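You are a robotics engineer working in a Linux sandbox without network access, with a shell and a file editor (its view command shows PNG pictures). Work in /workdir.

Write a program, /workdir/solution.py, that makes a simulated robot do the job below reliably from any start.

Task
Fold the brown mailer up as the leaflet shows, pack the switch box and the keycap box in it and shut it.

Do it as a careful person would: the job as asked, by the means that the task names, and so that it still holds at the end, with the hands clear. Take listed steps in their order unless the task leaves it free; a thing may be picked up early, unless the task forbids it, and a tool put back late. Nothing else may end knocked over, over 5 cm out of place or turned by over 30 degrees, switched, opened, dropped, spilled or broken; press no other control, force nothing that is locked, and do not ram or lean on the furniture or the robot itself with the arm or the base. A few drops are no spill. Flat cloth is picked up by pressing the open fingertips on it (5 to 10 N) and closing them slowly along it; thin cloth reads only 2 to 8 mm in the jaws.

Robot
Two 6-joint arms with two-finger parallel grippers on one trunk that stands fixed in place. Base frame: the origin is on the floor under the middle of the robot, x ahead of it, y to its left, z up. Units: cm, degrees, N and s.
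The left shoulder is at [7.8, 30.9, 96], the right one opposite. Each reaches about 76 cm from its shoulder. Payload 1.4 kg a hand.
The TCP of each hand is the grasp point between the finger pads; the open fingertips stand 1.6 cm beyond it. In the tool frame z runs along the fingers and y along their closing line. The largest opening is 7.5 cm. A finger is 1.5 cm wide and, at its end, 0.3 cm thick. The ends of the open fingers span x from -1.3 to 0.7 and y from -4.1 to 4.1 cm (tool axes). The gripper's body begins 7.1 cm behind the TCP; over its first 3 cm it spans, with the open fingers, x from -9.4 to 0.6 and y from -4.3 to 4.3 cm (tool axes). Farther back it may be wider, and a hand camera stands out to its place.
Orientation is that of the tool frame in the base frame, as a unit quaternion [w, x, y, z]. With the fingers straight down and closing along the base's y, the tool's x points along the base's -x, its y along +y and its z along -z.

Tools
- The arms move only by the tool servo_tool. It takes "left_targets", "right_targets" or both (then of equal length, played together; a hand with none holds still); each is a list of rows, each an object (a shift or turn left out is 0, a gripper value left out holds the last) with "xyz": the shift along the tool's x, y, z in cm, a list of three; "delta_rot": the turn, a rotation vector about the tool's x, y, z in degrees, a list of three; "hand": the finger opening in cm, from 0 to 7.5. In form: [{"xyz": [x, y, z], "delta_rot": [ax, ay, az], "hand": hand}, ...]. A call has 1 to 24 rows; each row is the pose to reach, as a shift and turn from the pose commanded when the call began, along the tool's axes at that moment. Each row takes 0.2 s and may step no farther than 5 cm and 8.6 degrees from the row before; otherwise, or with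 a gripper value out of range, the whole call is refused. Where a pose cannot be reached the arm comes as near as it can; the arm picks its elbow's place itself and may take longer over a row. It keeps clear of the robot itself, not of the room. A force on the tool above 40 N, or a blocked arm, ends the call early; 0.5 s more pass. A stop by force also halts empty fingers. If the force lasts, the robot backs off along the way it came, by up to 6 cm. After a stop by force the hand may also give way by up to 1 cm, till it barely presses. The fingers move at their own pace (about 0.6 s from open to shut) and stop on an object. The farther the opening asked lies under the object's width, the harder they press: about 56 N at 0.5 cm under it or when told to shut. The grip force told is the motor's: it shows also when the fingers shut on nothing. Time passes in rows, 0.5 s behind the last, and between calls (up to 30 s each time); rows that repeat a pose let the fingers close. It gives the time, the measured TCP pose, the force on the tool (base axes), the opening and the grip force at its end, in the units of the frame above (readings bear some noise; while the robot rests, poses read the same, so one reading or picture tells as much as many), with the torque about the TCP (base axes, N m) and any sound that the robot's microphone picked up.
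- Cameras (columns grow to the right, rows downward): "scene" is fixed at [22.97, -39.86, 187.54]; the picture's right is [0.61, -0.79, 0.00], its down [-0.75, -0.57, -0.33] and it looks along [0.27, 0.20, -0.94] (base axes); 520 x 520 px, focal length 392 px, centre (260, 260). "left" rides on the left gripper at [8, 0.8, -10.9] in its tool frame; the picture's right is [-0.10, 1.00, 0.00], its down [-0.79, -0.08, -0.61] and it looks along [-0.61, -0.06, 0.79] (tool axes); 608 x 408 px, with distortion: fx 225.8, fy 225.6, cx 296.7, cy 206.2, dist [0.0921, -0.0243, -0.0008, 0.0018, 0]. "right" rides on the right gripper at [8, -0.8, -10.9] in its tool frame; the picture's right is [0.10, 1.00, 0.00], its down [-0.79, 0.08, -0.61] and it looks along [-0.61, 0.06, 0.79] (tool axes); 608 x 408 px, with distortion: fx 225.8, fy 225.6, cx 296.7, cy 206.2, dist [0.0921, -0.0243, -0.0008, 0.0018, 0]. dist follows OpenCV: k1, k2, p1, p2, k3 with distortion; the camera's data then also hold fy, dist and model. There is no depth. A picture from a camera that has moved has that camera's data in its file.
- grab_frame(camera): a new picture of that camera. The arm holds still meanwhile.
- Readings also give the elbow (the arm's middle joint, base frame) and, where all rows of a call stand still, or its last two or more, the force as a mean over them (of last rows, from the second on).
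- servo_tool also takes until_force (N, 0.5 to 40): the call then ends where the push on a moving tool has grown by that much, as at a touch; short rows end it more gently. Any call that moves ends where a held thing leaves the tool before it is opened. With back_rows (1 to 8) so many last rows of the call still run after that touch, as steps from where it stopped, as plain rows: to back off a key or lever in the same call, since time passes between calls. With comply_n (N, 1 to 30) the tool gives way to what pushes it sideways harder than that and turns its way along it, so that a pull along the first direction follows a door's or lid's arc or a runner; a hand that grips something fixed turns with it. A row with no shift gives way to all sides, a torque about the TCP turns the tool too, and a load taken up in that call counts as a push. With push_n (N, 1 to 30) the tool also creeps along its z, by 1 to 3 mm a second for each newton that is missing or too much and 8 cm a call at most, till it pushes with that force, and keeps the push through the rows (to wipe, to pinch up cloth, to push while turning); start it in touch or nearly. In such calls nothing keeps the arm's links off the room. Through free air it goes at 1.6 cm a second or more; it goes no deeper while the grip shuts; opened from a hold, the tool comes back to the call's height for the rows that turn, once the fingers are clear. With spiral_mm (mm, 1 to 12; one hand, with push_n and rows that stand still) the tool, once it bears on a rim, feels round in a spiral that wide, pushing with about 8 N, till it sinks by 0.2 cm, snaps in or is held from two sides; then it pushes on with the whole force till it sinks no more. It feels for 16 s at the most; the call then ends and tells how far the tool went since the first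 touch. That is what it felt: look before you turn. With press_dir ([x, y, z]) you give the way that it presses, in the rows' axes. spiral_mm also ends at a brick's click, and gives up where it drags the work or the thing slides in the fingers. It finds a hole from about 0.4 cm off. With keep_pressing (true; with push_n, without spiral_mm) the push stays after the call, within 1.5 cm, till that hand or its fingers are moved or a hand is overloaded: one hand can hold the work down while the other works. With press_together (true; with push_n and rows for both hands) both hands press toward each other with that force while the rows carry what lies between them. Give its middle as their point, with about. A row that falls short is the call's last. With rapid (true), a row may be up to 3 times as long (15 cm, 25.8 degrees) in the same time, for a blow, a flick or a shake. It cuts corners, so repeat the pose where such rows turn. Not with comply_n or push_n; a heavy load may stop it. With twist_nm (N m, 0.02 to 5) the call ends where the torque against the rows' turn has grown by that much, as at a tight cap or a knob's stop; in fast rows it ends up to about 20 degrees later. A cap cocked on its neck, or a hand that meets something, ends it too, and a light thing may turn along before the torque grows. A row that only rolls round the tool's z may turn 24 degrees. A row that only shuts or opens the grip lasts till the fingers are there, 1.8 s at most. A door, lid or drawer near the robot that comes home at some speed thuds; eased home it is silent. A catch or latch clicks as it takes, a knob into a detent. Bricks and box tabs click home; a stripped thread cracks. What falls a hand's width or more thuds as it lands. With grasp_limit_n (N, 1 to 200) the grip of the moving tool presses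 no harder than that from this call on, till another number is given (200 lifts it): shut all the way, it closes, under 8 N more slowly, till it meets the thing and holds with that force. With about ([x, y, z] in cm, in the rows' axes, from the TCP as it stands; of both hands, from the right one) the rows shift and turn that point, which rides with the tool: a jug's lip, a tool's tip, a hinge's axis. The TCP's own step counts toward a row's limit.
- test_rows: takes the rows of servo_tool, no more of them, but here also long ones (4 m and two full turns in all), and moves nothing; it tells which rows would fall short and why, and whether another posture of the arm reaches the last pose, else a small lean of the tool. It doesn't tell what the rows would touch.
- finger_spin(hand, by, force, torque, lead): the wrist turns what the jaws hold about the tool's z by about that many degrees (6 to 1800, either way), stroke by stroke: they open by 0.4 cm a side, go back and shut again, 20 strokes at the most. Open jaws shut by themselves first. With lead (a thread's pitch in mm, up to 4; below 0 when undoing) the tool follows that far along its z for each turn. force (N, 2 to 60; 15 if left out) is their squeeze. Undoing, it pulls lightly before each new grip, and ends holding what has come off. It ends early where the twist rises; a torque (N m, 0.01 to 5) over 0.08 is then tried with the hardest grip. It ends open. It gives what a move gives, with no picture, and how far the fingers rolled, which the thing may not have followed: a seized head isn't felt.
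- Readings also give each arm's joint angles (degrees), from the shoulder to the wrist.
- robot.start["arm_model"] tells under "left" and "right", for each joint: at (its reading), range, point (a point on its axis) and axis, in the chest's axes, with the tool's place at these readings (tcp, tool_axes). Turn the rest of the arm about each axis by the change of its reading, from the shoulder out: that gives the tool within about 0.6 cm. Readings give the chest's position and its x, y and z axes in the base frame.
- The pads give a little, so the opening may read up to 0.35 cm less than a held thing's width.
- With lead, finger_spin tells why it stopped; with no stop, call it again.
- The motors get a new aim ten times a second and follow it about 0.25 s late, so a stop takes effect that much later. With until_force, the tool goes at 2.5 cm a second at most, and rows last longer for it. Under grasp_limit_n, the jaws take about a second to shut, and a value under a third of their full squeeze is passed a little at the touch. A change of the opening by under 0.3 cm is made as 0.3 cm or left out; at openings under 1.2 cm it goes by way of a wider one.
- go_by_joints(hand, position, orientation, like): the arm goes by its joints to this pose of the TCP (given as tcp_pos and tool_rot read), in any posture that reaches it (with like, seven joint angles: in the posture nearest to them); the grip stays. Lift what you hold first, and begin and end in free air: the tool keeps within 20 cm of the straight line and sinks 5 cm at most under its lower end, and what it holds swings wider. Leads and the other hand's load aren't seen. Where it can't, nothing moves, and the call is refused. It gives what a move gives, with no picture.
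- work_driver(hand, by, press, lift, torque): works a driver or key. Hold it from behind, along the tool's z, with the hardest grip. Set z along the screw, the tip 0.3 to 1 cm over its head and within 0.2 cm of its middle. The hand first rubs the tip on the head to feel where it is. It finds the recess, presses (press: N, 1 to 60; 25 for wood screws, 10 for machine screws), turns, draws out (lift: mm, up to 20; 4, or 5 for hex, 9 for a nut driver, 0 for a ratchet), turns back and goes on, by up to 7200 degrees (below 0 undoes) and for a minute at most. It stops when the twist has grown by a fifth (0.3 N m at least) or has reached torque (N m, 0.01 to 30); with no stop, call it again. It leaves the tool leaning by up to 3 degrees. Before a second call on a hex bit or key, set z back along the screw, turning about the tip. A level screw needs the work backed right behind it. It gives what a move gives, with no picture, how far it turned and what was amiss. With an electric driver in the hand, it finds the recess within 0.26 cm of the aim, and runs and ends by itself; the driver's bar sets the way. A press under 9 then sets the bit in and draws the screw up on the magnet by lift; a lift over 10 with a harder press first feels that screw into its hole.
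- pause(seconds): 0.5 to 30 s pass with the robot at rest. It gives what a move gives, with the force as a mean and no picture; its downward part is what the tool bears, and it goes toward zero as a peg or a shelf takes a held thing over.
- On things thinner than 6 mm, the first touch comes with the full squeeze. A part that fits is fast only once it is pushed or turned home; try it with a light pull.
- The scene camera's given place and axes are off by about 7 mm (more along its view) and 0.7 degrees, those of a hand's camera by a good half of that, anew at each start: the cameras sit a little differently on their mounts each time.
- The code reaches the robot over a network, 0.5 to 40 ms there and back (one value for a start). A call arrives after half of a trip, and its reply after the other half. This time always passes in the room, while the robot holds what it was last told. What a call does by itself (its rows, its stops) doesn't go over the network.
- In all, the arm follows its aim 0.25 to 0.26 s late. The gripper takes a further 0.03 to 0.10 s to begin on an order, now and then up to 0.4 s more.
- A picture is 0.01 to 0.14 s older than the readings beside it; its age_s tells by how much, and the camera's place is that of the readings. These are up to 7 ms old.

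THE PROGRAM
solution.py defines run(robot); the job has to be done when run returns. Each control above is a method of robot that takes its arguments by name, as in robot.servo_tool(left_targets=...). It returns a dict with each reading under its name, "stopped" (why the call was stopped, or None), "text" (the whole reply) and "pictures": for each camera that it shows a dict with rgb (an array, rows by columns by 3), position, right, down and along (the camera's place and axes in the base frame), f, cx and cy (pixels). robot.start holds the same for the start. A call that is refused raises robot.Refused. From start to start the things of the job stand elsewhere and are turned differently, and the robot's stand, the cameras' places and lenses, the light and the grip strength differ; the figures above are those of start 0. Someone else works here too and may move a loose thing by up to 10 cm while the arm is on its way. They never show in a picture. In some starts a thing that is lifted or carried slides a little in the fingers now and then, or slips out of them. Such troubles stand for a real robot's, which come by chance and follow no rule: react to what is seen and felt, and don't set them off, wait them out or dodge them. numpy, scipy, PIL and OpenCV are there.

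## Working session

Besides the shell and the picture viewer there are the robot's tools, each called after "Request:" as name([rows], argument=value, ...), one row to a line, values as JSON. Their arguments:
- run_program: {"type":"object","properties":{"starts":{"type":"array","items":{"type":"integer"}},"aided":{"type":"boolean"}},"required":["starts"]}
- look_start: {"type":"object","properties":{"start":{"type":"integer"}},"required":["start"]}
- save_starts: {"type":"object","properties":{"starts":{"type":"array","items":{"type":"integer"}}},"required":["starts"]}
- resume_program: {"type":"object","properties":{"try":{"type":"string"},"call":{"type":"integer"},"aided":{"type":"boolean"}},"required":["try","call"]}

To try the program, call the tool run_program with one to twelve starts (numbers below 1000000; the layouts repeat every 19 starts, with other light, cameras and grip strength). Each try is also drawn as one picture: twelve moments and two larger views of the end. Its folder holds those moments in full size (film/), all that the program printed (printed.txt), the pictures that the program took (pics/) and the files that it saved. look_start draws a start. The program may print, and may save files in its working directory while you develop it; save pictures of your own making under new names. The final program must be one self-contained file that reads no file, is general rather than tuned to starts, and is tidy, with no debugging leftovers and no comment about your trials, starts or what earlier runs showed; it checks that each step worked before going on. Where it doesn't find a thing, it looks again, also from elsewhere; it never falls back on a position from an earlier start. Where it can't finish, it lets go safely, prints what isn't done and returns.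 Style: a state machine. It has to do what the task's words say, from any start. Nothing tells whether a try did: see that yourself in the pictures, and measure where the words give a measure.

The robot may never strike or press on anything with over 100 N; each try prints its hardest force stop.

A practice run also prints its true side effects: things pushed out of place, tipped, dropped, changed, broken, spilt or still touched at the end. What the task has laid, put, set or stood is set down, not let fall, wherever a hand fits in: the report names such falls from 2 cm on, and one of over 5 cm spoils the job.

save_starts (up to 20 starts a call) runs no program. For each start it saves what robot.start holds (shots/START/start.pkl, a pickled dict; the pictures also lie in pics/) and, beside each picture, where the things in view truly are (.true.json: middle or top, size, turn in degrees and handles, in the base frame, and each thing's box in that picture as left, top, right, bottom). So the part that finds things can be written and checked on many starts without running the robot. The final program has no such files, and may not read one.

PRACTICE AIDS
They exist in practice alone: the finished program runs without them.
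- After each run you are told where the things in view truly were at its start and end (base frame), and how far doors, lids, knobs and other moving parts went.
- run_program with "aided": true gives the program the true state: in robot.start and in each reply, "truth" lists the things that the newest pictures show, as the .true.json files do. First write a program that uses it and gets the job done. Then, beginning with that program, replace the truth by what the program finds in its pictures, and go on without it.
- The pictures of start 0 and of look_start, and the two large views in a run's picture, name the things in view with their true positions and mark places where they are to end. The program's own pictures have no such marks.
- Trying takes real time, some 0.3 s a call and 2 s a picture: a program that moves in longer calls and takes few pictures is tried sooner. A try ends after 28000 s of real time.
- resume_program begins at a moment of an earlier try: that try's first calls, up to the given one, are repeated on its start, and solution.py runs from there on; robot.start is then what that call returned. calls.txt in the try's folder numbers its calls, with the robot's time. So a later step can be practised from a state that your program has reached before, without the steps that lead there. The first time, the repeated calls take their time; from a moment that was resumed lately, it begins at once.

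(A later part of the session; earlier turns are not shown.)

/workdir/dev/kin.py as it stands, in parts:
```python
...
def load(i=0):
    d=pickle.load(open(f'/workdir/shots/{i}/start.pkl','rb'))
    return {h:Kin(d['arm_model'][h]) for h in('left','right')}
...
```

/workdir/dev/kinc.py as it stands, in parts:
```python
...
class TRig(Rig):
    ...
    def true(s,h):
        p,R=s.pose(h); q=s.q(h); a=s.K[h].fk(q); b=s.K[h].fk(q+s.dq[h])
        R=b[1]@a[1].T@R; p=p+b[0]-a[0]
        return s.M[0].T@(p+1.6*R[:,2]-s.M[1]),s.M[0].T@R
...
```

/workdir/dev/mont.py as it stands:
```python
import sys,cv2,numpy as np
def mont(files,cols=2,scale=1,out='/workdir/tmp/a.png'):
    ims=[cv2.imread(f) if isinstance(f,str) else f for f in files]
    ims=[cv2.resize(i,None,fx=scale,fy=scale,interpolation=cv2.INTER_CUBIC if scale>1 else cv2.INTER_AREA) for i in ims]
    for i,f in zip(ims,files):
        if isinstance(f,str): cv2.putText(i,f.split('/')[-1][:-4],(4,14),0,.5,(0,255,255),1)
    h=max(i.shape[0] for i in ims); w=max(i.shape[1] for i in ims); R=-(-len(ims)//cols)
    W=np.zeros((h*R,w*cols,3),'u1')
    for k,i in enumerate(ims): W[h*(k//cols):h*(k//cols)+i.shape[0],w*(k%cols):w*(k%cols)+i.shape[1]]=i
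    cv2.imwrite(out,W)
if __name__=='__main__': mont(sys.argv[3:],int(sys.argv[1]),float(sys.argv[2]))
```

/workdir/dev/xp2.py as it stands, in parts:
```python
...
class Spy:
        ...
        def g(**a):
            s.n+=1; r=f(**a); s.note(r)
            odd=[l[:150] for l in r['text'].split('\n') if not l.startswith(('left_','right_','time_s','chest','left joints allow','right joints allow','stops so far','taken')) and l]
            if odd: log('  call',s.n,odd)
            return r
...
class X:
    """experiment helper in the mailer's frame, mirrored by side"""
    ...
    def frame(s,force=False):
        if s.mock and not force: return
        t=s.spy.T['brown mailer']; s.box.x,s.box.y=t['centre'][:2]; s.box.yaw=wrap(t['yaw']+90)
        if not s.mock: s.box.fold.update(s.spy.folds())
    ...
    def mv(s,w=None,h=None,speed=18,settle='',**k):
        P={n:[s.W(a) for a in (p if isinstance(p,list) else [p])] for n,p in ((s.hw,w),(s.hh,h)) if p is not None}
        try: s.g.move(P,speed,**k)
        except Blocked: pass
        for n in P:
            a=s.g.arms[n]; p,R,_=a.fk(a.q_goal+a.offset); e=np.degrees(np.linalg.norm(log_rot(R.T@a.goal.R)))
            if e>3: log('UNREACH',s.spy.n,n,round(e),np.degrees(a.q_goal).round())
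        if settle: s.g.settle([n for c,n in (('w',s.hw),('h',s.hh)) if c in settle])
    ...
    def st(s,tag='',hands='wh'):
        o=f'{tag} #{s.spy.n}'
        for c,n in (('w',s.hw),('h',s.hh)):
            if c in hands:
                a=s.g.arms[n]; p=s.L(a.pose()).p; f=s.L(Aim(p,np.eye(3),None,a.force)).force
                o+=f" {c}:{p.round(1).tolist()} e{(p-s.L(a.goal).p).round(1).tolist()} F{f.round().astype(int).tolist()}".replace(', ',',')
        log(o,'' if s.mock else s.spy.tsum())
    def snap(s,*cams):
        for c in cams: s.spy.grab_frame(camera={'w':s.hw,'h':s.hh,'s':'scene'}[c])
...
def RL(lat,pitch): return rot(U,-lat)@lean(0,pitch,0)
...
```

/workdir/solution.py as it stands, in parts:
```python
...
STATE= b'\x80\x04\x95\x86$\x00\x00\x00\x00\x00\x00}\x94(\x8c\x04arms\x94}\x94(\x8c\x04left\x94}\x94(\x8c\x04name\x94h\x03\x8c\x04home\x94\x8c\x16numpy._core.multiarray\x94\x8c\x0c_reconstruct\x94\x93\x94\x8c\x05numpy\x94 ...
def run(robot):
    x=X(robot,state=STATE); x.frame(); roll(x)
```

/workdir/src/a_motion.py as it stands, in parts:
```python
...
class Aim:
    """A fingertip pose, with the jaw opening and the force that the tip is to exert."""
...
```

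```bash
cd /workdir; cat src/b_model.py; cat dev/xp2.py
```

```text
# ---------------------------------------------------------------- the mailer

TABLE = 74.0         # height of the table top
BOARD = 0.3          # thickness of the card
MID = BOARD / 2


def whole(half):
    return half + [(u, -v) for u, v in half[::-1] if v]


def cut_blank():
    """The flat blank's panels as name: (parent, point on the crease, direction away from it, outline).

    u runs from the floor's middle toward the lid and v to the left; a name's last sign tells the side.
    """
    panels = {
        "floor": (None, (0, 0), (1, 0), whole([(-5.15, 8.85), (5.15, 8.85)])),
        "front": ("floor", (-5.15, 0), (-1, 0), whole([(-9.9, 0), (-10.2, 0.7), (-10.9, 1), (-10.9, 8.5), (-5.15, 8.5)])),
        "back": ("floor", (5.15, 0), (1, 0), whole([(5.15, 8.5), (11, 8.5)])),
        "lid": ("back", (11, 0), (1, 0), whole([(11, 7.75), (20.93, 7.75)])),
        "flap": ("lid", (20.93, 0), (1, 0), whole([(20.93, 7.3), (24.5, 7.2), (25.6, 6.7), (26.05, 5.7)])),
    }
    ear = [(5.5, 8.5), (5.5, 13), (5.8, 13.3), (9.2, 13.3), (10.75, 11), (10.75, 8.5)]
    wing = [(11.2, 7.75), (11.9, 9.6), (13.5, 11.3), (15.8, 12.65), (18.3, 12.65), (20.2, 7.75)]
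    for s, tag in ((1, "+"), (-1, "-")):
        for name, parent, crease, outline in (
                ("front ear", "front", 8.5, [(-u, v) for u, v in ear]),
                ("back ear", "back", 8.5, ear),
                ("wing", "lid", 7.75, wing),
                ("outer", "floor", 8.85, [(-5.15, 8.85), (-5.15, 14.62), (5.15, 14.62), (5.15, 8.85)]),
                ("top", "outer" + tag, 14.62, [(-4.8, 14.62), (-4.8, 15.32), (4.8, 15.32), (4.8, 14.62)]),
                ("inner", "top" + tag, 15.32, [(-4.75, 15.32), (-4.75, 20.95), (4.75, 20.95), (4.75, 15.32)])):
            panels[name + tag] = (parent, (0, s * crease), (0, s), [(u, s * v) for u, v in outline])
    return panels


PANELS = cut_blank()
CREASES = [name for name in PANELS if name != "floor"]


class Mailer:
    """Where the mailer's floor lies, and how far each crease is folded."""

    def __init__(self, x, y, yaw):
        self.x, self.y, self.yaw = x, y, yaw
        self.fold = dict.fromkeys(CREASES, 0.0)

    def frames(self, **fold):
        """For each panel the turn and shift that take it from the flat blank to its place, in the floor's axes."""
        frames = {"floor": (np.eye(3), np.zeros(3))}
        for name in CREASES:
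            parent, pivot, away, _ = PANELS[name]
            R, t = frames[parent]
            r, pivot = rot((away[1], -away[0], 0), fold.get(name, self.fold[name])), vec(*pivot, MID)
            frames[name] = (R @ r, t + R @ (pivot - r @ pivot))
        return frames

    def place(self):
        return rot(UP, self.yaw), vec(self.x, self.y, TABLE)

import pickle
LOG=open('log.txt','w')
def log(*a): print(*a,file=LOG,flush=True)
np.set_printoptions(suppress=True,linewidth=200)
TN={'front wall':'front','back wall':'back','lid':'lid','tuck flap':'flap'}
for _s,_t in (('left','+'),('right','-')):
    TN.update({f'{_s} outer wall':'outer'+_t,f'{_s} wall top':'top'+_t,f'{_s} inner wall':'inner'+_t,f'{_s} front ear':'front ear'+_t,f'{_s} back ear':'back ear'+_t,f'{_s} lid wing':'wing'+_t})
AB={'front':'F','back':'B','lid':'L','flap':'T'}
for _t in '+-': AB.update({'outer'+_t:'o'+_t,'top'+_t:'t'+_t,'inner'+_t:'i'+_t,'front ear'+_t:'fe'+_t,'back ear'+_t:'be'+_t,'wing'+_t:'w'+_t})
class Spy:
    def __init__(s,r,n=0):
        s.r=r; s.n=n; s.start=r.start; s.Refused=r.Refused; s.T={}; s.note(r.start); s.shown={}
    def note(s,r):
        for t in r.get('truth') or []: s.T[t['name']]=t
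    def folds(s): return {TN[n[13:]]:t['now'] for n,t in s.T.items() if n[13:] in TN}
    def tsum(s,full=False):
        t=s.T.get('brown mailer')
        if not t: return ''
        o=f"M{t['centre'][0]},{t['centre'][1]},{t['centre'][2]-74:.1f} {wrap(t['yaw']+90):.0f}"+(f" t{t['tilt']}" if t['tilt'] else '')
        for k,v in sorted(s.folds().items()):
            if abs(v-s.shown.get(k,0))>1.6 or full and abs(v)>1.6: o+=f" {AB[k]}={v:.0f}"; s.shown[k]=v
        return o
    def __getattr__(s,k):
        f=getattr(s.r,k)
        def g(**a):
            s.n+=1; r=f(**a); s.note(r)
            odd=[l[:150] for l in r['text'].split('\n') if not l.startswith(('left_','right_','time_s','chest','left joints allow','right joints allow','stops so far','taken')) and l]
            if odd: log('  call',s.n,odd)
            return r
        return g
def mkarm(d):
    a=Arm.__new__(Arm); a.__dict__.update(d); a.goal=Aim(**d['goal'])
    a.__dict__.setdefault('anchored',False)
    return a
MIR=np.diag([1.,-1,1])
class X:
    """experiment helper in the mailer's frame, mirrored by side"""
    def __init__(s,robot,dq=None,state=None):
        global JOB; JOB=s
        s.spy=Spy(robot); s.side=1; s.box=Mailer(0,0,0); s.mock=type(robot).__name__=='Mock'
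        if state:
            st=pickle.loads(state); s.g=Rig.__new__(Rig); s.g.robot=s.spy; s.g.arms={h:mkarm(d) for h,d in st['arms'].items()}; s.g.reply=robot.start; s.spy.n=st['n']
            if 'M' in st: s.box=Mailer(*st['M'][1][:2],np.degrees(np.arctan2(st['M'][0][1,0],st['M'][0][0,0])))
            else: s.box.__dict__.update(st['box']); s.side=st['side']; s.spy.T={**st['T'],**s.spy.T}
        else:
            s.g=Rig(s.spy)
            for h in HANDS: s.g.arms[h].offset=np.radians(dq[h]); s.g.arms[h].resync(); s.g.anchor(h)
            s.frame(True)
    def save(s,tag):
        pickle.dump({'arms':{h:dict(vars(a),goal=vars(a.goal)) for h,a in s.g.arms.items()},'n':s.spy.n,'box':vars(s.box),'side':s.side,'T':s.spy.T},open(tag+'.st','wb')); log('SAVED',tag,'call',s.spy.n,s.spy.tsum(True))
    def frame(s,force=False):
        if s.mock and not force: return
        t=s.spy.T['brown mailer']; s.box.x,s.box.y=t['centre'][:2]; s.box.yaw=wrap(t['yaw']+90)
        if not s.mock: s.box.fold.update(s.spy.folds())
    def nm(s,n): return n if n in CREASES else n+('+' if s.side>0 else '-')
    def fold(s,n): return s.box.fold[s.nm(n)]
    def ex(s,**k):
        for n,v in k.items(): s.box.fold[s.nm(n.replace('_',' '))]=v
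    @property
    def hw(s): return HANDS[s.side<0]
    @property
    def hh(s): return HANDS[s.side>0]
    def W(s,a):
        R,t=s.box.place(); m=np.eye(3)
        if s.side<0: R=R@MIR; m=MIR
        return Aim(R@a.p+t,R@a.R@m,a.grip,R@a.force)
    def L(s,a):
        R,t=s.box.place(); m=np.eye(3)
        if s.side<0: R=R@MIR; m=MIR
        return Aim(R.T@(a.p-t),R.T@a.R@m,a.grip,R.T@a.force)
    def at(s,who): return s.L(s.g.arms[s.hw if who=='w' else s.hh].goal)
    def mv(s,w=None,h=None,speed=18,settle='',**k):
        P={n:[s.W(a) for a in (p if isinstance(p,list) else [p])] for n,p in ((s.hw,w),(s.hh,h)) if p is not None}
        try: s.g.move(P,speed,**k)
        except Blocked: pass
        for n in P:
            a=s.g.arms[n]; p,R,_=a.fk(a.q_goal+a.offset); e=np.degrees(np.linalg.norm(log_rot(R.T@a.goal.R)))
            if e>3: log('UNREACH',s.spy.n,n,round(e),np.degrees(a.q_goal).round())
        if settle: s.g.settle([n for c,n in (('w',s.hw),('h',s.hh)) if c in settle])
    def park(s,who):
        n=s.hw if who=='w' else s.hh; sg=1 if n=='left' else -1
        try: s.g.move({n:Aim((33,sg*36,96),lean(0,10,0),None)})
        except Blocked: pass
    def st(s,tag='',hands='wh'):
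        o=f'{tag} #{s.spy.n}'
        for c,n in (('w',s.hw),('h',s.hh)):
            if c in hands:
                a=s.g.arms[n]; p=s.L(a.pose()).p; f=s.L(Aim(p,np.eye(3),None,a.force)).force
                o+=f" {c}:{p.round(1).tolist()} e{(p-s.L(a.goal).p).round(1).tolist()} F{f.round().astype(int).tolist()}".replace(', ',',')
        log(o,'' if s.mock else s.spy.tsum())
    def snap(s,*cams):
        for c in cams: s.spy.grab_frame(camera={'w':s.hw,'h':s.hh,'s':'scene'}[c])
DQ18={'left':[0.26,-0.05,0.83,-0.55,2.01,1.95],'right':[-0.17,1.52,-1.62,2.05,1.13,3.12]}
def cs(t): return np.cos(np.radians(t)),np.sin(np.radians(t))
U,V=vec(1,0,0),vec(0,1,0)
def axes(z,y):
    z=unit(z); y=unit(y-np.dot(y,z)*z); return np.column_stack([np.cross(y,z),y,z])
def fing(p,R,g,side=0,f=(0,0,0)): return Aim(vec(*p)-side*g/2*R[:,1],R,g,f)
def turned(a,R,c): return Aim(R@(a.p-c)+c,R@a.R,a.grip,a.force)
def P(th,g,v=-4,r=2.2,f=0,pitch=25):
    c,s=cs(th); return Aim((-5.15-r*c,v,.15+r*s),rot(V,th-90)@lean(90,pitch,90),g,(0,0,-f))
def back_off(a,d,g=None): return Aim(a.p-d*a.R[:,2],a.R,g)
def RL(lat,pitch): return rot(U,-lat)@lean(0,pitch,0)
def carry(x,pose,aim,who='h',n=None):
    b=x.box; a=vec(b.x,b.y,b.yaw); d=vec(*pose)-a; n=n or int(1+abs(d[2])/12); W=[]
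    for k in range(1,n+1): b.x,b.y,b.yaw=a+d*k/n; W.append(x.W(aim))
    x.mv(**{who:[x.L(w) for w in W]},speed=8,settle=who)
def tilt(a,ph): return turned(a,rot(U,ph),vec(0,-21,0))
def Wg(b,g=4,out=0):
    n=rot(V,-min(b,90))@UP; ln=np.interp(b,[0,20,90],[52,52,40]); d=vec(0,-cs(ln)[1],-cs(ln)[0])
    return fing(vec(5.15,12.65+out,.15)+rot(V,-b)@vec(11.9,0,-.15)+2*d,axes(d,-n),g,1)
def Fl(b,out=0):
    n=rot(V,-min(b,80))@UP; ln=np.interp(b,[0,20,90],[52,52,38]); d=vec(0,-cs(ln)[1],-cs(ln)[0]); g=np.interp(b,[90,130],[4,7])
    return fing(vec(5.15,7.3+out,.15)+rot(V,-b)@vec(17.4,0,-.15)+np.interp(b,[9,35,90,130],[2.2,4.2,4.2,3.2])*d,axes(d,-n),g,1)
def on(x,name,u,v,w=0,**fold):
    """point of a panel (given for the + side) in the mirrored box frame"""
    F=x.box.frames(**{x.nm(k.replace('_',' ')):a for k,a in fold.items()}); R,t=F[x.nm(name)]; m=vec(1,x.side,1)
    return (R@(m*vec(u,v,w))+t)*m
EA=[0,30,60,90,120,150]
def Ear(x,which,e,r=3.4,z=2.6,off=.5):
    lat,pit={'back':((48,48,48,48,35,15),(0,5,10,25,42,50)),'front':((10,10,20,25,30,30),(42,40,35,30,25,18))}[which]
    sg=1 if which=='back' else -1
    return Aim(on(x,which+' ear',sg*(5.15+z),8.5+r,-off,**{which+'_ear':e}),RL(np.interp(e,EA,lat),np.interp(e,EA,pit)),0)
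def grab_front(x,v=-4):
    x.frame(); F=x.fold('front'); a=P(F,3,v)
    x.mv(h=[a.shifted(9*UP,3),a.shifted(4.5*UP,3)],settle='h'); x.mv(h=[a,P(F,0,v),P(F,0,v),P(F,0,v),P(F,0,v),P(88,0,v)],speed=8); x.ex(front=88)
def ear(x,which,top=150,hold=8):
    a=Ear(x,which,-12); x.mv(w=[back_off(a,9,0),back_off(a,4,0)],settle='w'); x.mv(w=a,speed=8); x.st('at ear','w')
    for es in ((15,30),(45,60),(75,90),(105,120),(135,top)):
        x.ex(**{which+'_ear':es[-1]}); x.mv(w=[Ear(x,which,e) for e in es],speed=4); x.st(f'e{es[-1]}','w')
    x.snap('w','h'); x.spy.pause(seconds=hold); x.ex(**{which+'_ear':90})
    x.mv(w=[Ear(x,which,e) for e in (135,120,100,80)],speed=8); x.st('back','w'); x.mv(w=back_off(Ear(x,which,80),8)); x.st('off','w')
def Sd(x,o,ph=0,r=4.0,out=0,u=-.7):
    """worker's -v finger on the outside of the inner panel"""
    t=o+ph
    lat=np.interp(t,[0,40,90,180,240],[48,45,30,10,0]); pit=np.interp(t,[0,40,90,130],[5,12,30,38]); g=np.interp(t,[150,180,225,270],[0,5.5,5.5,2.2])
    off=np.interp(t,[0,40,150,180,230],[.8,.45,.35,.1,0])
    p=on(x,'inner',u,15.32+r,-off,outer=o,top=ph/2,inner=ph/2)+out*V
    return fing(p,RL(lat,pit),g,-1)
def push_back(x):
    B=x.fold('back')
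    x.mv(w=[Fl(B-14,out=9).shifted(2*UP,4),Fl(B-14,out=6)],settle='w'); x.mv(w=[Fl(B-14),Fl(80),Fl(98)],speed=6); x.st('pushed back','w'); x.ex(back=82)
    x.mv(w=[Fl(78),Fl(78,out=8)],speed=10); x.st('off','w')
def Lp(b,out=0,r=9.): return Aim(vec(5.15,7+out,.15)+rot(V,-b)@vec(r,0,-.8),RL(50,min(0,(b-90)*.4)),0)
def push_back(x):
    B=x.fold('back')
    x.mv(w=[Lp(B-16,out=9)],settle='w'); x.mv(w=[Lp(B-16),Lp(80),Lp(97)],speed=6); x.st('pushed back','w'); x.ex(back=82)
    x.mv(w=[Lp(72),Lp(72,out=9)],speed=10); x.st('off','w')
def Tp(b,r=19.,g=6,pit=32):
    return fing(vec(5.15,3,.15)+rot(V,-b)@vec(r,0,-.15)+vec(1.,0,0),rot(V,-pit)@lean(-90,22,-90),g,1)
def push_back(x):
    B=x.fold('back')+.7*x.fold('lid'); a=Tp(B-10)
    x.mv(w=[back_off(Tp(B+8,r=21),3,6),a],settle='w'); x.mv(w=[Tp(b) for b in (B,(B+100)/2,100)],speed=6); x.snap('w'); x.st('pushed back','w'); x.ex(back=82)
    x.mv(w=[Tp(82),back_off(Tp(82),5)],speed=10); x.snap('w'); x.st('off','w')
def Tp(b,out=0):
    R=RL(48,18); return Aim(vec(5.15,7.3+out,.15)+rot(V,-b)@vec(18.8,0,-.15)+4*R[:,2]-.65*R[:,0],R,0)
def push_back(x):
    B=x.fold('back')+.7*x.fold('lid')
    x.mv(w=[Tp(B-8,out=7)],settle='w'); x.mv(w=[Tp(B-8),Tp(85),Tp(104)],speed=6); x.snap('w'); x.st('pushed back','w'); x.ex(back=82)
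    x.mv(w=[Tp(80),Tp(80,out=7)],speed=10); x.snap('w'); x.st('off','w')
def Cl(g,z=.45,f=0): return Aim((.7,-8.55,z),RL(0,36),g,(0,0,-f))
def side_wall(x,PH,ph=6):
    x.mv(h=tilt(PH,ph),speed=5,settle='h'); x.st('tilted','h')
    a=Aim((0,23.5,1.3),RL(48,5),0)
    x.mv(w=[Aim((0,26,14),RL(48,5),0),a.shifted(2*UP)],settle='w'); x.mv(w=[a,a.shifted(-4.3*V)],speed=4); x.snap('w'); x.st('under')
    x.mv(h=PH,speed=4,settle='h'); x.st('lowered'); x.frame()
    for os in ((15,30,45),(60,75,90)):
        x.ex(outer=os[-1]); x.mv(w=[Sd(x,o) for o in os],speed=5); x.st(f'o{os[-1]}','w')
    x.save('i')
    for ps in ((20,40,60),(75,90),(105,120),(135,150),(165,180)):
        x.ex(top=ps[-1]/2,inner=ps[-1]/2); x.mv(w=[Sd(x,90,p) for p in ps],speed=4); x.snap('h'); x.st(f'p{ps[-1]}','w')
    R=RL(0,38); x.mv(w=[Aim((-.7,8.5,2.0),R,0)]*5); x.snap('h'); x.st('squeezed','w'); log(x.g.arms[x.hw].gap)
    x.mv(w=[Aim((-.7,8.5,2.4),R,4)]*4); x.snap('h'); x.st('open','w'); x.save('j')
def Sd(x,o,ph=0,out=0,u=-.7):
    t=o+ph; r=np.interp(t,[90,180,250],[4,4.3,4.7])
    lat=np.interp(t,[0,40,90,180,240],[48,45,30,10,0]); pit=np.interp(t,[0,40,90,130],[5,12,30,38]); g=np.interp(t,[150,180,215,255],[0,5.5,5.5,3.2])
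    off=np.interp(t,[0,40,150,180,230],[.8,.45,.35,.1,0]); f=np.interp(t,[0,20,90,105],[0,1.2,1.5,3])
    p=on(x,'inner',u,15.32+r,-off,outer=o,top=min(.8*ph,88),inner=ph-min(.8*ph,88))+out*V
    return fing(p,RL(lat,pit),g,-1,f*vec(0,-cs(t)[1],cs(t)[0]))
def roll(x):
    for ps in ((20,40,60),(75,90),(105,120),(135,150),(162,)):
        x.ex(top=ps[-1]/2,inner=ps[-1]/2); x.mv(w=[Sd(x,90,p) for p in ps],speed=4); x.snap('h'); x.st(f'p{ps[-1]}','w')
    R=RL(0,38); x.mv(w=[Aim((-.7,8.3,1.3),R,2.6,(0,0,-2))]*2); x.snap('h'); x.st('down','w')
    x.mv(w=[Aim((-.7,8.5,1.3),R,0)]*5); x.snap('h'); x.st('squeezed','w'); log(x.g.arms[x.hw].gap)
    x.mv(w=[Aim((-.7,8.5,1.6),R,4)]*4); x.snap('h'); x.st('open','w'); x.save('j')
def Sd(x,o,ph=0,out=0,u=-.7):
    t=o+ph; r=np.interp(t,[90,130,200,227,247],[3.8,3.2,3.2,4,5.1])
    lat=np.interp(t,[0,40,90,180,220],[48,45,30,5,0]); pit=np.interp(t,[0,40,90,130],[5,12,30,38]); g=np.interp(t,[135,175,215,247],[0,7,7,4])
    off=np.interp(t,[0,40,150,180,230],[.8,.45,.35,.1,0]); f=np.interp(t,[0,20,90,105,200,247],[0,1.2,1.5,2.8,3.2,2.5])
    p=on(x,'inner',u,15.32+r,-off,outer=o,top=min(.8*ph,88),inner=ph-min(.8*ph,88))+out*V
    return fing(p,RL(lat,pit),g,-1,f*vec(0,-cs(t)[1],cs(t)[0]))
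def roll(x):
    for ps in ((20,40,60),(75,90),(105,120),(137,),(147,157)):
        x.ex(top=ps[-1]/2,inner=ps[-1]/2); x.mv(w=[Sd(x,90,p) for p in ps],speed=4); x.snap('h'); x.st(f'p{ps[-1]}','w')
    R=RL(0,38)
    x.mv(w=[Aim((-.7,8.4,1.2),R,2.2)]*2+[Aim((-.7,8.5,1.2),R,0)]*5); x.snap('h'); x.st('squeezed','w'); log(x.g.arms[x.hw].gap)
    x.mv(w=[Aim((-.7,8.5,1.6),R,4)]*4); x.snap('h'); x.st('open','w'); x.save('j')
```

```bash
cd /workdir; cat dev/mk dev/see; for f in f1 f2 f3 f8 f9; do echo "#### $f"; cat dev/$f.py; done; cat dev/mock2.py
```

```text
#!/bin/bash
# mk exp [statefile]
cd /workdir; cat src/a_motion.py src/b_model.py dev/xp2.py > solution.py
if [ -n "$2" ]; then python3 -c "print('STATE=',open('$2','rb').read())" >> solution.py; fi
cat dev/$1.py >> solution.py;  python3 dev/mock2.py 18 && sed -E 's/ [wh]:\[.*//' tmp/mock/log.txt | grep -v SAVED | tr -d "'" | tr '\n' '|' | cut -c1-3000; echo
#!/bin/bash
cd /workdir; R=$(ls -d runs/* | tail -1); cut -c1-220 $R/log.txt | tail -${3:-60}; python3 dev/mont.py ${2:-3} ${4:-1} $(ls $R/pics/*.png | grep -v 000_ | tail -${1:-6})
#### f1
def run(robot):
    x=X(robot,state=STATE); x.g.anchor('left'); x.box.fold['front']=85
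    carry(x,(44,-2,28),P(88,0,-3))
    x.mv(h=tilt(P(88,0,-3),14),speed=5,settle='h'); x.st('tilted','h'); x.frame()
    x.mv(w=Fl(8,out=7).shifted(8*UP,4)); x.mv(w=Fl(9,out=5),settle='w'); x.snap('w'); x.mv(w=Fl(9),speed=4); x.st('under'); x.snap('w'); log(x.spy.T.get('brown mailer tuck flap',{}).get('centre'))
    x.mv(h=P(88,0,-3),speed=4,settle='h'); x.st('lowered')
    x.mv(h=[P(88,3,-3)]*3+[P(88,3,-3).shifted(8*UP)]); x.st('let go'); x.frame(); x.g.anchor('right')
    RH=lean(0,28,0); H=vec(0,-1,.45)
    x.mv(h=[Aim(H+10*UP,RH,7),Aim(H+2.5*UP,RH,7)],settle='h'); x.mv(h=[Aim(H,RH),Aim(H,RH,None,(0,0,-12))],speed=2); x.st('holding'); x.save('b')
    for b in (20,30,45,60,75,92,60,45):
        x.ex(back=b-8); x.mv(w=Fl(b),speed=5); x.st(f'b{b}','w')
    H2=vec(0,-16.5,.45); RH2=lean(90,25,90)
    x.mv(h=[Aim(H+UP,RH),Aim(H+9*UP,RH)]); x.frame(); x.mv(h=[Aim(H2+9*UP,RH2),Aim(H2+2*UP,RH2)],settle='h'); x.mv(h=[Aim(H2,RH2),Aim(H2,RH2,None,(0,0,-12))],speed=2); x.st('holding'); x.save('c')
    for b in (70,90,110,125,140,150):
        x.ex(back=b-8); x.mv(w=Fl(b),speed=5); x.st(f'b{b}','w')
    x.snap('w','s'); x.spy.pause(seconds=12); x.st('held')
    for b in (120,100,80): x.ex(back=max(b,85)); x.mv(w=Fl(b),speed=8)
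    x.st('back'); x.mv(w=[Fl(88),back_off(Fl(88),7)]); x.st('off'); x.save('d')
#### f2
def run(robot):
    x=X(robot,state=STATE); RH=lean(0,28,0); H=vec(0,-1,.45)
    for bs in ((20,30,45),(60,),(75,),(85,95),(80,65,50)):
        x.ex(back=bs[-1]-8); x.mv(w=[Fl(b) for b in bs],speed=6); x.st(f'b{bs[-1]}','w')
    x.st('phase1','w')
    H2=vec(0,-19,.45); RH2=lean(90,30,90)
    x.mv(h=[Aim(H+UP,RH),Aim(H+9*UP,RH)]); x.frame(); x.mv(h=[Aim(H2+9*UP,RH2),Aim(H2+2*UP,RH2)],settle='h'); x.mv(h=[Aim(H2,RH2),Aim(H2,RH2,None,(0,0,-12))],speed=2); x.st('holding'); x.save('c')
    for b in (70,90,110,125,140,148):
        x.ex(back=b-8); x.mv(w=Fl(b),speed=5); x.st(f'b{b}','w')
    x.snap('w','s'); x.spy.pause(seconds=12); x.st('held')
    for b in (120,100,85): x.ex(back=max(b,85)); x.mv(w=Fl(b),speed=8)
    x.st('back'); x.mv(w=[back_off(Fl(85),7)]); x.st('off'); x.save('d'); x.snap('w','s')
#### f3
def run(robot):
    x=X(robot,state=STATE); x.ex(back=82,lid=9,front=84)
    x.mv(w=Aim((2,22,22),RL(30,10),0))
    a=x.at('h'); x.mv(h=[a.shifted(UP),a.shifted(11*UP,3)])
    grab_front(x,-4.5); x.st('pinched','h')
    carry(x,(45,0,0),P(88,0,-4.5)); x.st('carried','h'); x.frame(); x.save('e')
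    ear(x,'back'); x.frame(); ear(x,'front'); x.snap('w','h'); x.save('f')
#### f8
def run(robot):
    x=X(robot,state=STATE); x.ex(back=66,lid=8,front=88,back_ear=80,front_ear=80); x.frame(); x.side=-1
    a=Cl(3.5,1.8).shifted(-.4*V,3.5)
    x.mv(h=[back_off(a,9,3.5),back_off(a,6,3.5)],settle='h'); x.mv(h=a,speed=8); x.mv(h=[Cl(2.5).shifted(-.3*V,2.5),Cl(2.5).shifted(-.3*V,2.5,(0,0,-3))],speed=2); x.mv(h=[Cl(0,f=4)]*4); x.st('clamp')
    w=x.at('w'); x.mv(w=[w.shifted(0*UP,3)]*3+[back_off(w,8,3),Aim((-2,17,18),RL(40,20),0)]); x.st('let go'); x.g.anchor('right'); x.frame()
    ear(x,'back',152,.5); x.frame(); ear(x,'front',155,.5); x.frame(); x.save('g')
    B=x.fold('back')+.7*x.fold('lid')
    x.mv(w=[Aim((-2,17,18),RL(40,20),0),Tp(B-8,out=7)],settle='w'); x.mv(w=Tp(B-8),h=[Cl(1.6,f=6)]*5,speed=6); x.mv(w=[Tp(85),Tp(100)],speed=6); x.snap('w'); x.st('pushed back'); x.ex(back=90)
    x.mv(h=[Cl(0,f=4)]*5); x.snap('h'); x.st('clamped'); log(x.g.arms['left'].gap,x.g.reply['left_grip_force'])
    x.mv(w=[Tp(84),Tp(84,out=7),Aim((2,22,14),RL(48,10),0)],speed=10); x.st('off'); x.frame(); x.save('h')
    side_wall(x,Cl(0,f=3),8)
#### f9
def run(robot):
    x=X(robot,state=STATE); x.frame(); roll(x)
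import sys,pickle,os,numpy as np
sys.path.insert(0,'/workdir/dev')
src=open('/workdir/dev/mock.py').read().split("os.makedirs")[0]; exec(src)
os.makedirs('/workdir/tmp/mock',exist_ok=True); os.chdir('/workdir/tmp/mock')
G={'__name__':'sol'}; exec(compile(open('/workdir/solution.py').read(),'solution.py','exec'),G)
from hand import *
import cv2
PT={}
for n,(_,_,_,o) in G['PANELS'].items():
    o=np.array(o,'f4'); g=np.stack(np.meshgrid(*[np.linspace(a,b,int((b-a)/.5)+2) for a,b in zip(o.min(0),o.max(0))]),-1).reshape(-1,2)
    g=g[[cv2.pointPolygonTest(o,(float(a),float(b)),True)>-.05 for a,b in g]]; PT[n]=np.c_[g,np.full(len(g),.15)]
now={}; worst={}; cmd=G['Arm'].command; send=G['Rig'].send; grip={}
NF=2*len(FING); H=-np.r_[FING[:,2],FING[:,2]]
def wrist(a,p,R):
    J=a.fk(a.q_goal+a.offset)[2]; ax=J[3:,4]; ax=ax*np.sign(ax@np.cross(R[:,2],J[3:,3]))*SG; W=p+R@np.array([-4.4,0,-18.03])
    if np.cross(J[3:,3],ax)@R[:,2]==0: pass
    if ax[:2]@(W[:2]-a.points[0][:2])+30*ax[2]<0: ax=-ax
    return cyl(W+3*ax,W+8.8*ax,3)
SG=1; prev={}
def low(k,v): worst[k]=min(worst.get(k,99),v)
def command(a,aim):
    r=cmd(a,aim)
    if aim.grip is not None: grip[a.name]=aim.grip
    p,R,_=a.fk(a.q_goal+a.offset); now[a.name]=P=np.vstack([handpts(a.name,p,R,grip.get(a.name,a.gap)),wrist(a,p,R)])
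    if len(now)==2: low('hands',gap(now['left'][::2],now['right'][::2])-.7)
    low(a.name[0]+':table',P[NF:,2].min()-74.7)
    e=np.degrees(np.linalg.norm(G['log_rot'](R.T@aim.R)))
    if e>4: low(a.name[0]+':ik',-e)
    J=G['JOB']; Rb,tb=J.box.place()
    for nm,P in now.items(): check(nm,(P-tb)@Rb,J)
    return r
def check(nm,Q,J):
    tf=cKDTree(Q[:NF][H>3.1]); tbody=cKDTree(Q[NF:])
    for n,(r_,t_) in J.box.frames().items():
        X=PT[n]@r_.T+t_
        low(nm[0]+'B:'+G['AB'].get(n,n),tbody.query(X,distance_upper_bound=3)[0].min()); low(nm[0]+'f:'+G['AB'].get(n,n),tf.query(X,distance_upper_bound=3)[0].min()+.3)
def send2(g,rows,o):
    send(g,rows,o)
    w={k:round(float(v),1) for k,v in worst.items() if v<.9}; old=dict(prev); prev.clear(); prev.update(w); w={k:v for k,v in w.items() if v<old.get(k,9)-.25}
    if w: G['log']('CLOSE',g.robot.n,w)
    worst.clear()
G['Arm'].command=command; G['Rig'].send=send2
m=Mock(int(sys.argv[1]))
if 'STATE' in G:
    st=pickle.loads(G['STATE']); m.start['truth']=[]
    for h,d in st['arms'].items():
        m.q[h]=m.K[h].ik(*d['sent'],np.degrees(d['q']))[0]; m.g[h]=d['gap']
G['run'](m)
```

```bash
cd /workdir; cat runs/043_start18/log.txt; ls runs/043_start18 runs/043_start18/pics; tail -20 runs/043_start18/calls.txt | cut -c1-200; cat dev/hand.py; cat dev/model0.py | head -80
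```

```text
p60 #213 w:[-0.7,6.2,8.5] e[-0.0,-0.9,0.4] F[-2,3,2] M44.9,0.3,0.1 -7 B=87 be+=93 be-=90 T=2 F=84 fe+=93 fe-=90 i-=12 L=9 o-=90 t-=47
p90 #215 w:[-0.8,8.0,5.8] e[-0.1,-0.4,-0.3] F[-1,2,3] M44.9,0.3,0.1 -7 be-=88 fe-=88 o-=79 t-=90
p120 #217 w:[-0.8,8.3,4.4] e[-0.1,-0.2,0.1] F[-3,2,5] M44.9,0.3,0.1 -7 i-=60 o-=82 t-=64
p137 #219 w:[-0.1,7.9,3.6] e[0.6,-0.3,0.5] F[-2,2,4] M44.9,0.3,0.1 -7 i-=74 o-=85 t-=60
p157 #221 w:[-0.6,8.7,1.2] e[0.1,0.6,-0.1] F[-1,1,4] M44.9,0.2,0.1 -7 fe-=89 i-=76 o-=89 t-=88
squeezed #223 w:[-0.4,8.6,1.3] e[0.3,0.1,0.1] F[1,-2,0] M44.9,0.2,0.1 -7 i-=110 t-=70
0.86
open #225 w:[-0.4,8.1,1.8] e[0.3,-0.4,0.2] F[1,0,-2] M44.9,0.2,0.1 -7 i-=90 t-=68
SAVED j call 225 M44.9,0.2,0.1 -7 B=87 be+=93 be-=89 T=2 F=84 fe+=93 fe-=89 i-=90 L=9 o-=88 t-=68
runs/043_start18:
calls.txt
film
film.png
j.st
log.txt
pics
printed.txt
solution.py

runs/043_start18/pics:
258_left.json
258_left.png
260_left.json
260_left.png
262_left.json
262_left.png
264_left.json
264_left.png
266_left.json
266_left.png
268_left.json
268_left.png
270_left.json
270_left.png
206 637.0 s servo_tool
207 639.4 s servo_tool
208 639.4 s grab_frame
209 640.5 s servo_tool
210 642.6 s servo_tool
211 644.9 s servo_tool
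212 646.9 s servo_tool
213 646.9 s grab_frame
214 648.2 s servo_tool
215 648.2 s grab_frame
216 649.5 s servo_tool
217 649.6 s grab_frame
218 650.5 s servo_tool
219 650.5 s grab_frame
220 651.8 s servo_tool
221 651.8 s grab_frame
222 654.0 s servo_tool
223 654.0 s grab_frame
224 655.3 s servo_tool
225 655.3 s grab_frame
import numpy as np
from scipy.spatial import cKDTree
def _grid(f,na,nb):
    a,b=np.meshgrid(np.linspace(0,1,na),np.linspace(0,1,nb)); return np.stack(f(a.ravel(),b.ravel()),-1)
H=[0,2.5,4,5.2,6.3,7,8]; XL=[-.5,-2.7,-4,-5,-7,-9.4,-9.4]; TH=[.3,.7,1.1,1.7,2.3,2.5,2.5]
def _finger():
    P=[]
    for h in np.arange(0,8.01,.4):
        xl,t=np.interp(h,H,XL),np.interp(h,H,TH)
        for x in np.linspace(xl,.6,int((.6-xl)/.5)+2):
            for y in np.linspace(0,t,int(t/.8)+2): P.append((x,y,-h))
    return np.array(P)
def _box(lo,hi,s=.7):
    G=np.stack(np.meshgrid(*[np.linspace(a,b,int((b-a)/s)+2) for a,b in zip(lo,hi)]),-1).reshape(-1,3)
    return G[((G==lo)|(G==hi)).any(1)]
def cyl(a,b,r):
    d=(b-a)/np.linalg.norm(b-a); e=np.cross(d,(.3,.5,.81)); e/=np.linalg.norm(e); f=np.cross(d,e)
    t,w=np.meshgrid(np.linspace(0,1,int(np.linalg.norm(b-a)/.9)+2),np.linspace(0,6.283,20)); t,w=t.ravel()[:,None],w.ravel()[:,None]
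    return a+t*(b-a)+r*(np.cos(w)*e+np.sin(w)*f)
FING=_finger()
BODY=np.vstack([_box((-9.6,-4.6,-10.5),(.6,4.6,-8)),_box((-9.6,-1.5,-12.5),(-7.3,1.5,-10.5)),cyl(np.array([-4.45,0,-10.5]),np.array([-4.45,0,-24]),2.9)])
def cam(s): return np.vstack([_box((-1.6,-.5+.4*s,-13.5),(7,.5+.4*s,-12.5)),_box((6.4,-1.2+.8*s,-14.2),(9.4,1.2+.8*s,-11.2))])
def handpts(name,p,R,g):
    L=np.vstack([FING+(0,g/2,0),FING*(1,-1,1)-(0,g/2,0),BODY,cam(1 if name=='left' else -1)])
    return L@R.T+p
def gap(A,B): return cKDTree(A).query(B,distance_upper_bound=12)[0].min()
import numpy as np, cv2
from scipy.spatial.transform import Rotation as Rot
def project(cam,P,R=None,t=None):
    R=np.column_stack([cam['right'],cam['down'],cam['along']]) if R is None else R
    t=cam['position'] if t is None else t
    c=(P-t)@R; z=np.maximum(c[...,2],1e-3); x=c[...,0]/z; y=c[...,1]/z
    ok=c[...,2]>1
    if 'dist' in cam:
        k1,k2,p1,p2,k3=cam['dist']; r=x*x+y*y; ok&=r<2.6; r=np.minimum(r,2.6); s=1+k1*r+k2*r*r
        x,y=x*s+2*p1*x*y+p2*(r+2*x*x),y*s+p1*(r+2*y*y)+2*p2*x*y
    return np.stack([cam['cx']+cam['f']*x,cam['cy']+cam.get('fy',cam['f'])*y],-1),ok
HALF=[(-9.9,0),(-10.2,.7),(-10.9,1),(-10.9,8.5),(-10.75,8.5),(-10.75,11),(-9.2,13.3),(-5.8,13.3),(-5.5,13),(-5.5,8.7),(-5.15,8.85),(-5.15,14.62),(-4.8,14.62),(-4.75,20.95),(4.75,20.95),(4.8,14.62),(5.15,14.62),(5.15,8.85),(5.5,8.7),(5.5,13),(5.8,13.3),(9.2,13.3),(10.75,11),(10.75,8.5),(11,8),(11.9,9.6),(13.5,11.3),(15.8,12.65),(18.3,12.65),(20.2,7.75),(20.93,7.75),(20.93,7.3),(24.5,7.2),(25.6,6.7),(26.05,5.7),(26.05,0)]
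OUT=np.array(HALF+[(u,-v) for u,v in HALF[-2:0:-1]])
def samples(poly,step=.3):
    P=[];N=[]
    for a,b in zip(poly,np.roll(poly,-1,0)):
        L=np.linalg.norm(b-a); n=int(L/step)
        if L<.8: continue
        d=(b-a)/L
        for s in (np.arange(n)+.5)/n: P.append(a+s*(b-a)); N.append((-d[1],d[0]))
    return np.array(P),np.array(N)
def chroma(rgb):
    f=cv2.GaussianBlur(rgb.astype('f4'),(0,0),.7)
    return (f[...,0]-f[...,2])
def fitflat(cam,M,out=OUT,h=.2):
    R=Rot.from_matrix(np.column_stack([cam['right'],cam['down'],cam['along']])).as_matrix(); t=np.array(cam['position'])
    P,N=samples(out); P3=np.c_[P,np.full(len(P),h)]@M[0].T+M[1]; N3=np.c_[N,np.zeros(len(P))]@M[0].T
    C=chroma(cam['rgb']); G=cam['rgb'].astype('f4').mean(2)
    for rng in [40,30,20,12,8,5,3,3]:
        x,ok=project(cam,P3,R,t); x2,_=project(cam,P3+.05*np.cross(N3,(0,0,1)),R,t); x3,_=project(cam,P3+.05*N3,R,t)
        d=x2-x; n=np.c_[-d[:,1],d[:,0]]; n/=np.linalg.norm(n,axis=1)[:,None]+1e-9; n*=np.sign(((x3-x)*n).sum(1))[:,None]
        s=np.arange(-rng-2,rng+2.1,.5); X=(x[:,None]+s[None,:,None]*n[:,None]).astype('f4')
        pr=cv2.remap(C,X[...,0],X[...,1],cv2.INTER_LINEAR,borderValue=np.nan)
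        gr=np.nan_to_num(pr[:,:-4]-pr[:,4:]); k=(gr*np.exp(-.5*(s[2:-2]/rng)**2)).argmax(1); i=np.arange(len(k))
        k=np.clip(k,1,gr.shape[1]-2); a,b,c=gr[i,k-1],gr[i,k],gr[i,k+1]
        off=s[2:-2][k]+.5*np.clip(.5*(a-c)/(a-2*b+c-1e-6),-1,1); good=ok&(b>15)
        tgt=x+off[:,None]*n
        for it in range(4):
            f=lambda dd:((project(cam,P3,Rot.from_rotvec(dd[3:]).as_matrix()@R,t+dd[:3])[0]-tgt)*n).sum(1)[good]
            r=f(np.zeros(6)); J=np.column_stack([(f(e*1e-4)-r)/1e-4 for e in np.eye(6)])
            w=1/(1+(r/(rng/4))**2)**2
            dd=-np.linalg.solve(J.T@(J*w[:,None])+np.diag([1,1,1,300,300,300])*rng,J.T@(w*r))
            R=Rot.from_rotvec(dd[3:]).as_matrix()@R; t=t+dd[:3]
    return R,t,good.sum(),np.median(np.abs(r))
```

View /workdir/start0/pics/000_scene.png

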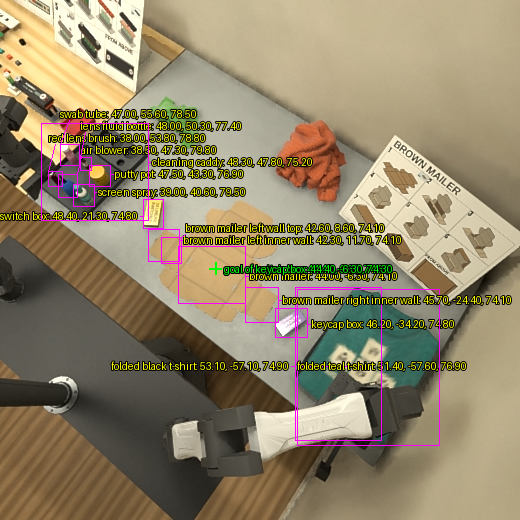

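```bash
cd /workdir; python3 dev/mont.py 2 1.3 runs/043_start18/pics/264_left.png runs/043_start18/pics/266_left.png runs/043_start18/pics/268_left.png runs/043_start18/pics/270_left.png; python3 -c "
import json
t=json.load(open('shots/18/pics/000_scene.true.json')) if False else None
" ; ls shots/18 shots/18/pics; python3 - <<'E'
import json,glob
for f in glob.glob('/workdir/shots/18/**/*.true.json',recursive=True)[:1]:
    d=json.load(open(f))
    for t in (d if isinstance(d,list) else d.get('things',d)):
        if 'mailer' in t['name'] or 'box' in t['name']: print(t)
E
```

```text
shots/18:
pics
start.pkl

shots/18/pics:
000_left.json
000_left.png
000_left.true.json
000_right.json
000_right.png
000_right.true.json
000_scene.json
000_scene.png
000_scene.true.json
{'name': 'brown mailer', 'centre': [46.7, -5.1, 74.1], 'size': [17.6, 10.3, 0.3], 'yaw': -65.0, 'tilt': 0, 'foot_top_z': [74.0, 74.3], 'box': [212, 290, 276, 372]}
{'name': 'switch box', 'centre': [43.2, 23.0, 74.8], 'size': [9.0, 4.6, 1.7], 'yaw': 169.0, 'tilt': 0, 'foot_top_z': [74.0, 75.7], 'box': [174, 444, 235, 481]}
{'name': 'brown mailer inside', 'top': [47.1, -4.9, 74.3], 'size': [13.2, 7.6], 'yaw': -65.0}
{'name': 'keycap box', 'centre': [44.4, -28.8, 74.8], 'size': [8.5, 4.0, 1.7], 'yaw': -149.0, 'tilt': 0, 'foot_top_z': [74.0, 75.7], 'box': [268, 230, 312, 255]}
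{'name': 'brown mailer left inner wall', 'centre': [39.2, 11.3, 74.1], 'handles': [[38.3, 13.2, 74.1]], 'moves': 'turns', 'axis': [0.91, 0.42, 0.0], 'pivot': [40.3, 8.8, 74.1], 'now': -0.0, 'shut_open': [90.0, 0.0], 'box': [223, 398, 282, 435]}
{'name': 'brown mailer left wall top', 'centre': [40.5, 8.5, 74.1], 'moves': 'turns', 'axis': [0.91, 0.42, 0.0], 'pivot': [40.6, 8.2, 74.1], 'now': -0.0, 'shut_open': [90.0, 0.0], 'box': [223, 395, 279, 404]}
{'name': 'brown mailer right front ear', 'centre': [44.1, -18.2, 74.1], 'handles': [[45.1, -19.6, 74.1]], 'moves': 'turns', 'axis': [-0.91, -0.42, 0.0], 'pivot': [42.9, -16.2, 74.1], 'now': -0.0, 'shut_open': [90.0, 0.0], 'box': [263, 271, 292, 291]}
```

View /workdir/tmp/a.png

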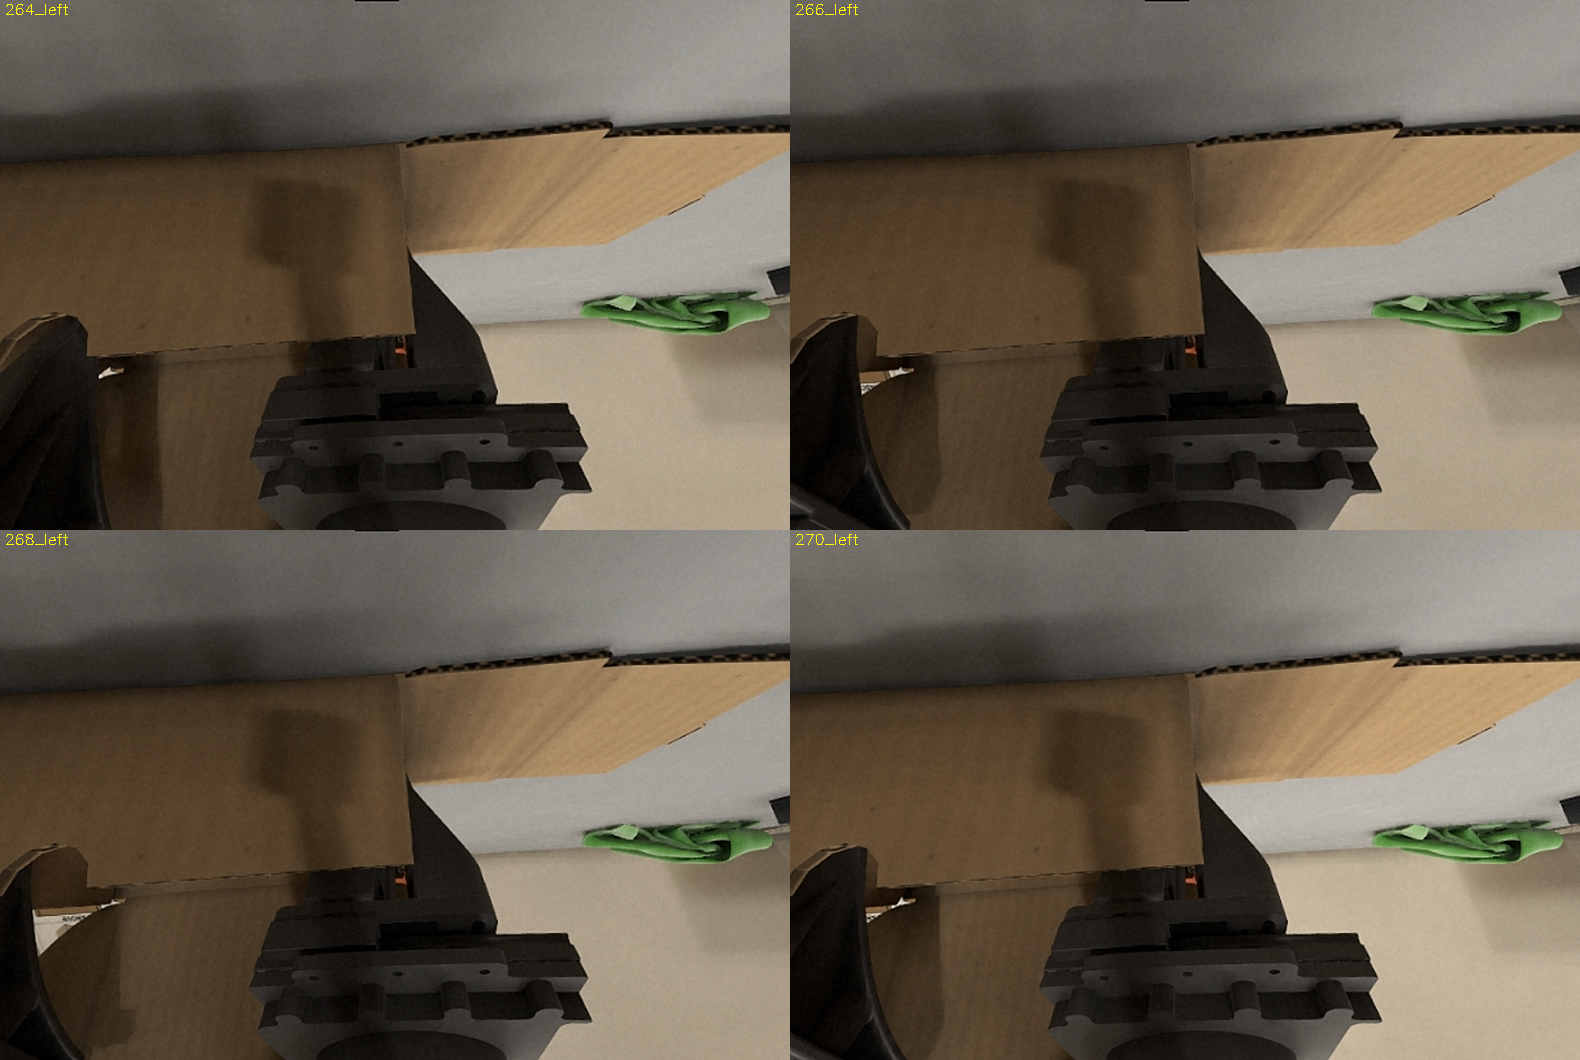

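```bash
cd /workdir; cat > dev/h1.py <<'E'
def run(robot):
    x=X(robot,state=STATE); x.frame(); R=RL(0,38)
    def A(z,g,f=0,v=8.5,RR=R): return Aim((-.4,v,z),RR,g,(0,0,-f))
    def s(t): x.snap('h'); x.spy.shown={k:v for k,v in x.spy.shown.items() if k[:3] not in('top','inn','out')}; x.st(t+f' g{x.g.arms["right"].gap}','w')
    x.mv(w=[A(2.2,4),A(2.2,2),A(2.2,1.3),A(2.2,1.3),A(2.2,1.3)]); s('1.3')
    x.mv(w=[A(.8,1.3,1)],speed=2); s('down')
    x.mv(w=[A(.8,1.0,1)]*5); s('1.0')
    x.mv(w=[A(.5,1.0,5)],speed=2); s('down')
    x.mv(w=[A(1.2,4)]*3); s('open')
    x.mv(w=[A(8,4),A(9,4,v=4,RR=RL(0,10))]); x.snap('w')
    x.mv(w=[A(9,4,v=2,RR=RL(-30,0))]); x.snap('w')
E
dev/mk h1 runs/043_start18/j.st
```

```text
CLOSE 226 {rf:fe-: 0.7, rf:o-: 0.4, rf:t-: 0.3, rf:i-: 0.3}|1.3 g1.3 #227|CLOSE 228 {rB:F: 0.9, rf:F: 0.8}|down g1.3 #229|1.0 g1.0 #231|CLOSE 232 {rB:F: 0.6, rB:fe-: 0.7}|down g1.0 #233|open g4.0 #235|CLOSE 236 {rf:L: 0.4, rB:T: 0.0, rf:T: 0.4, rf:w-: 0.8}|CLOSE 238 {rB:L: 0.2, r:ik: -24.8}|UNREACH 238 right 25 [ 40.  71.  24.  81. 108.  32.]|
```

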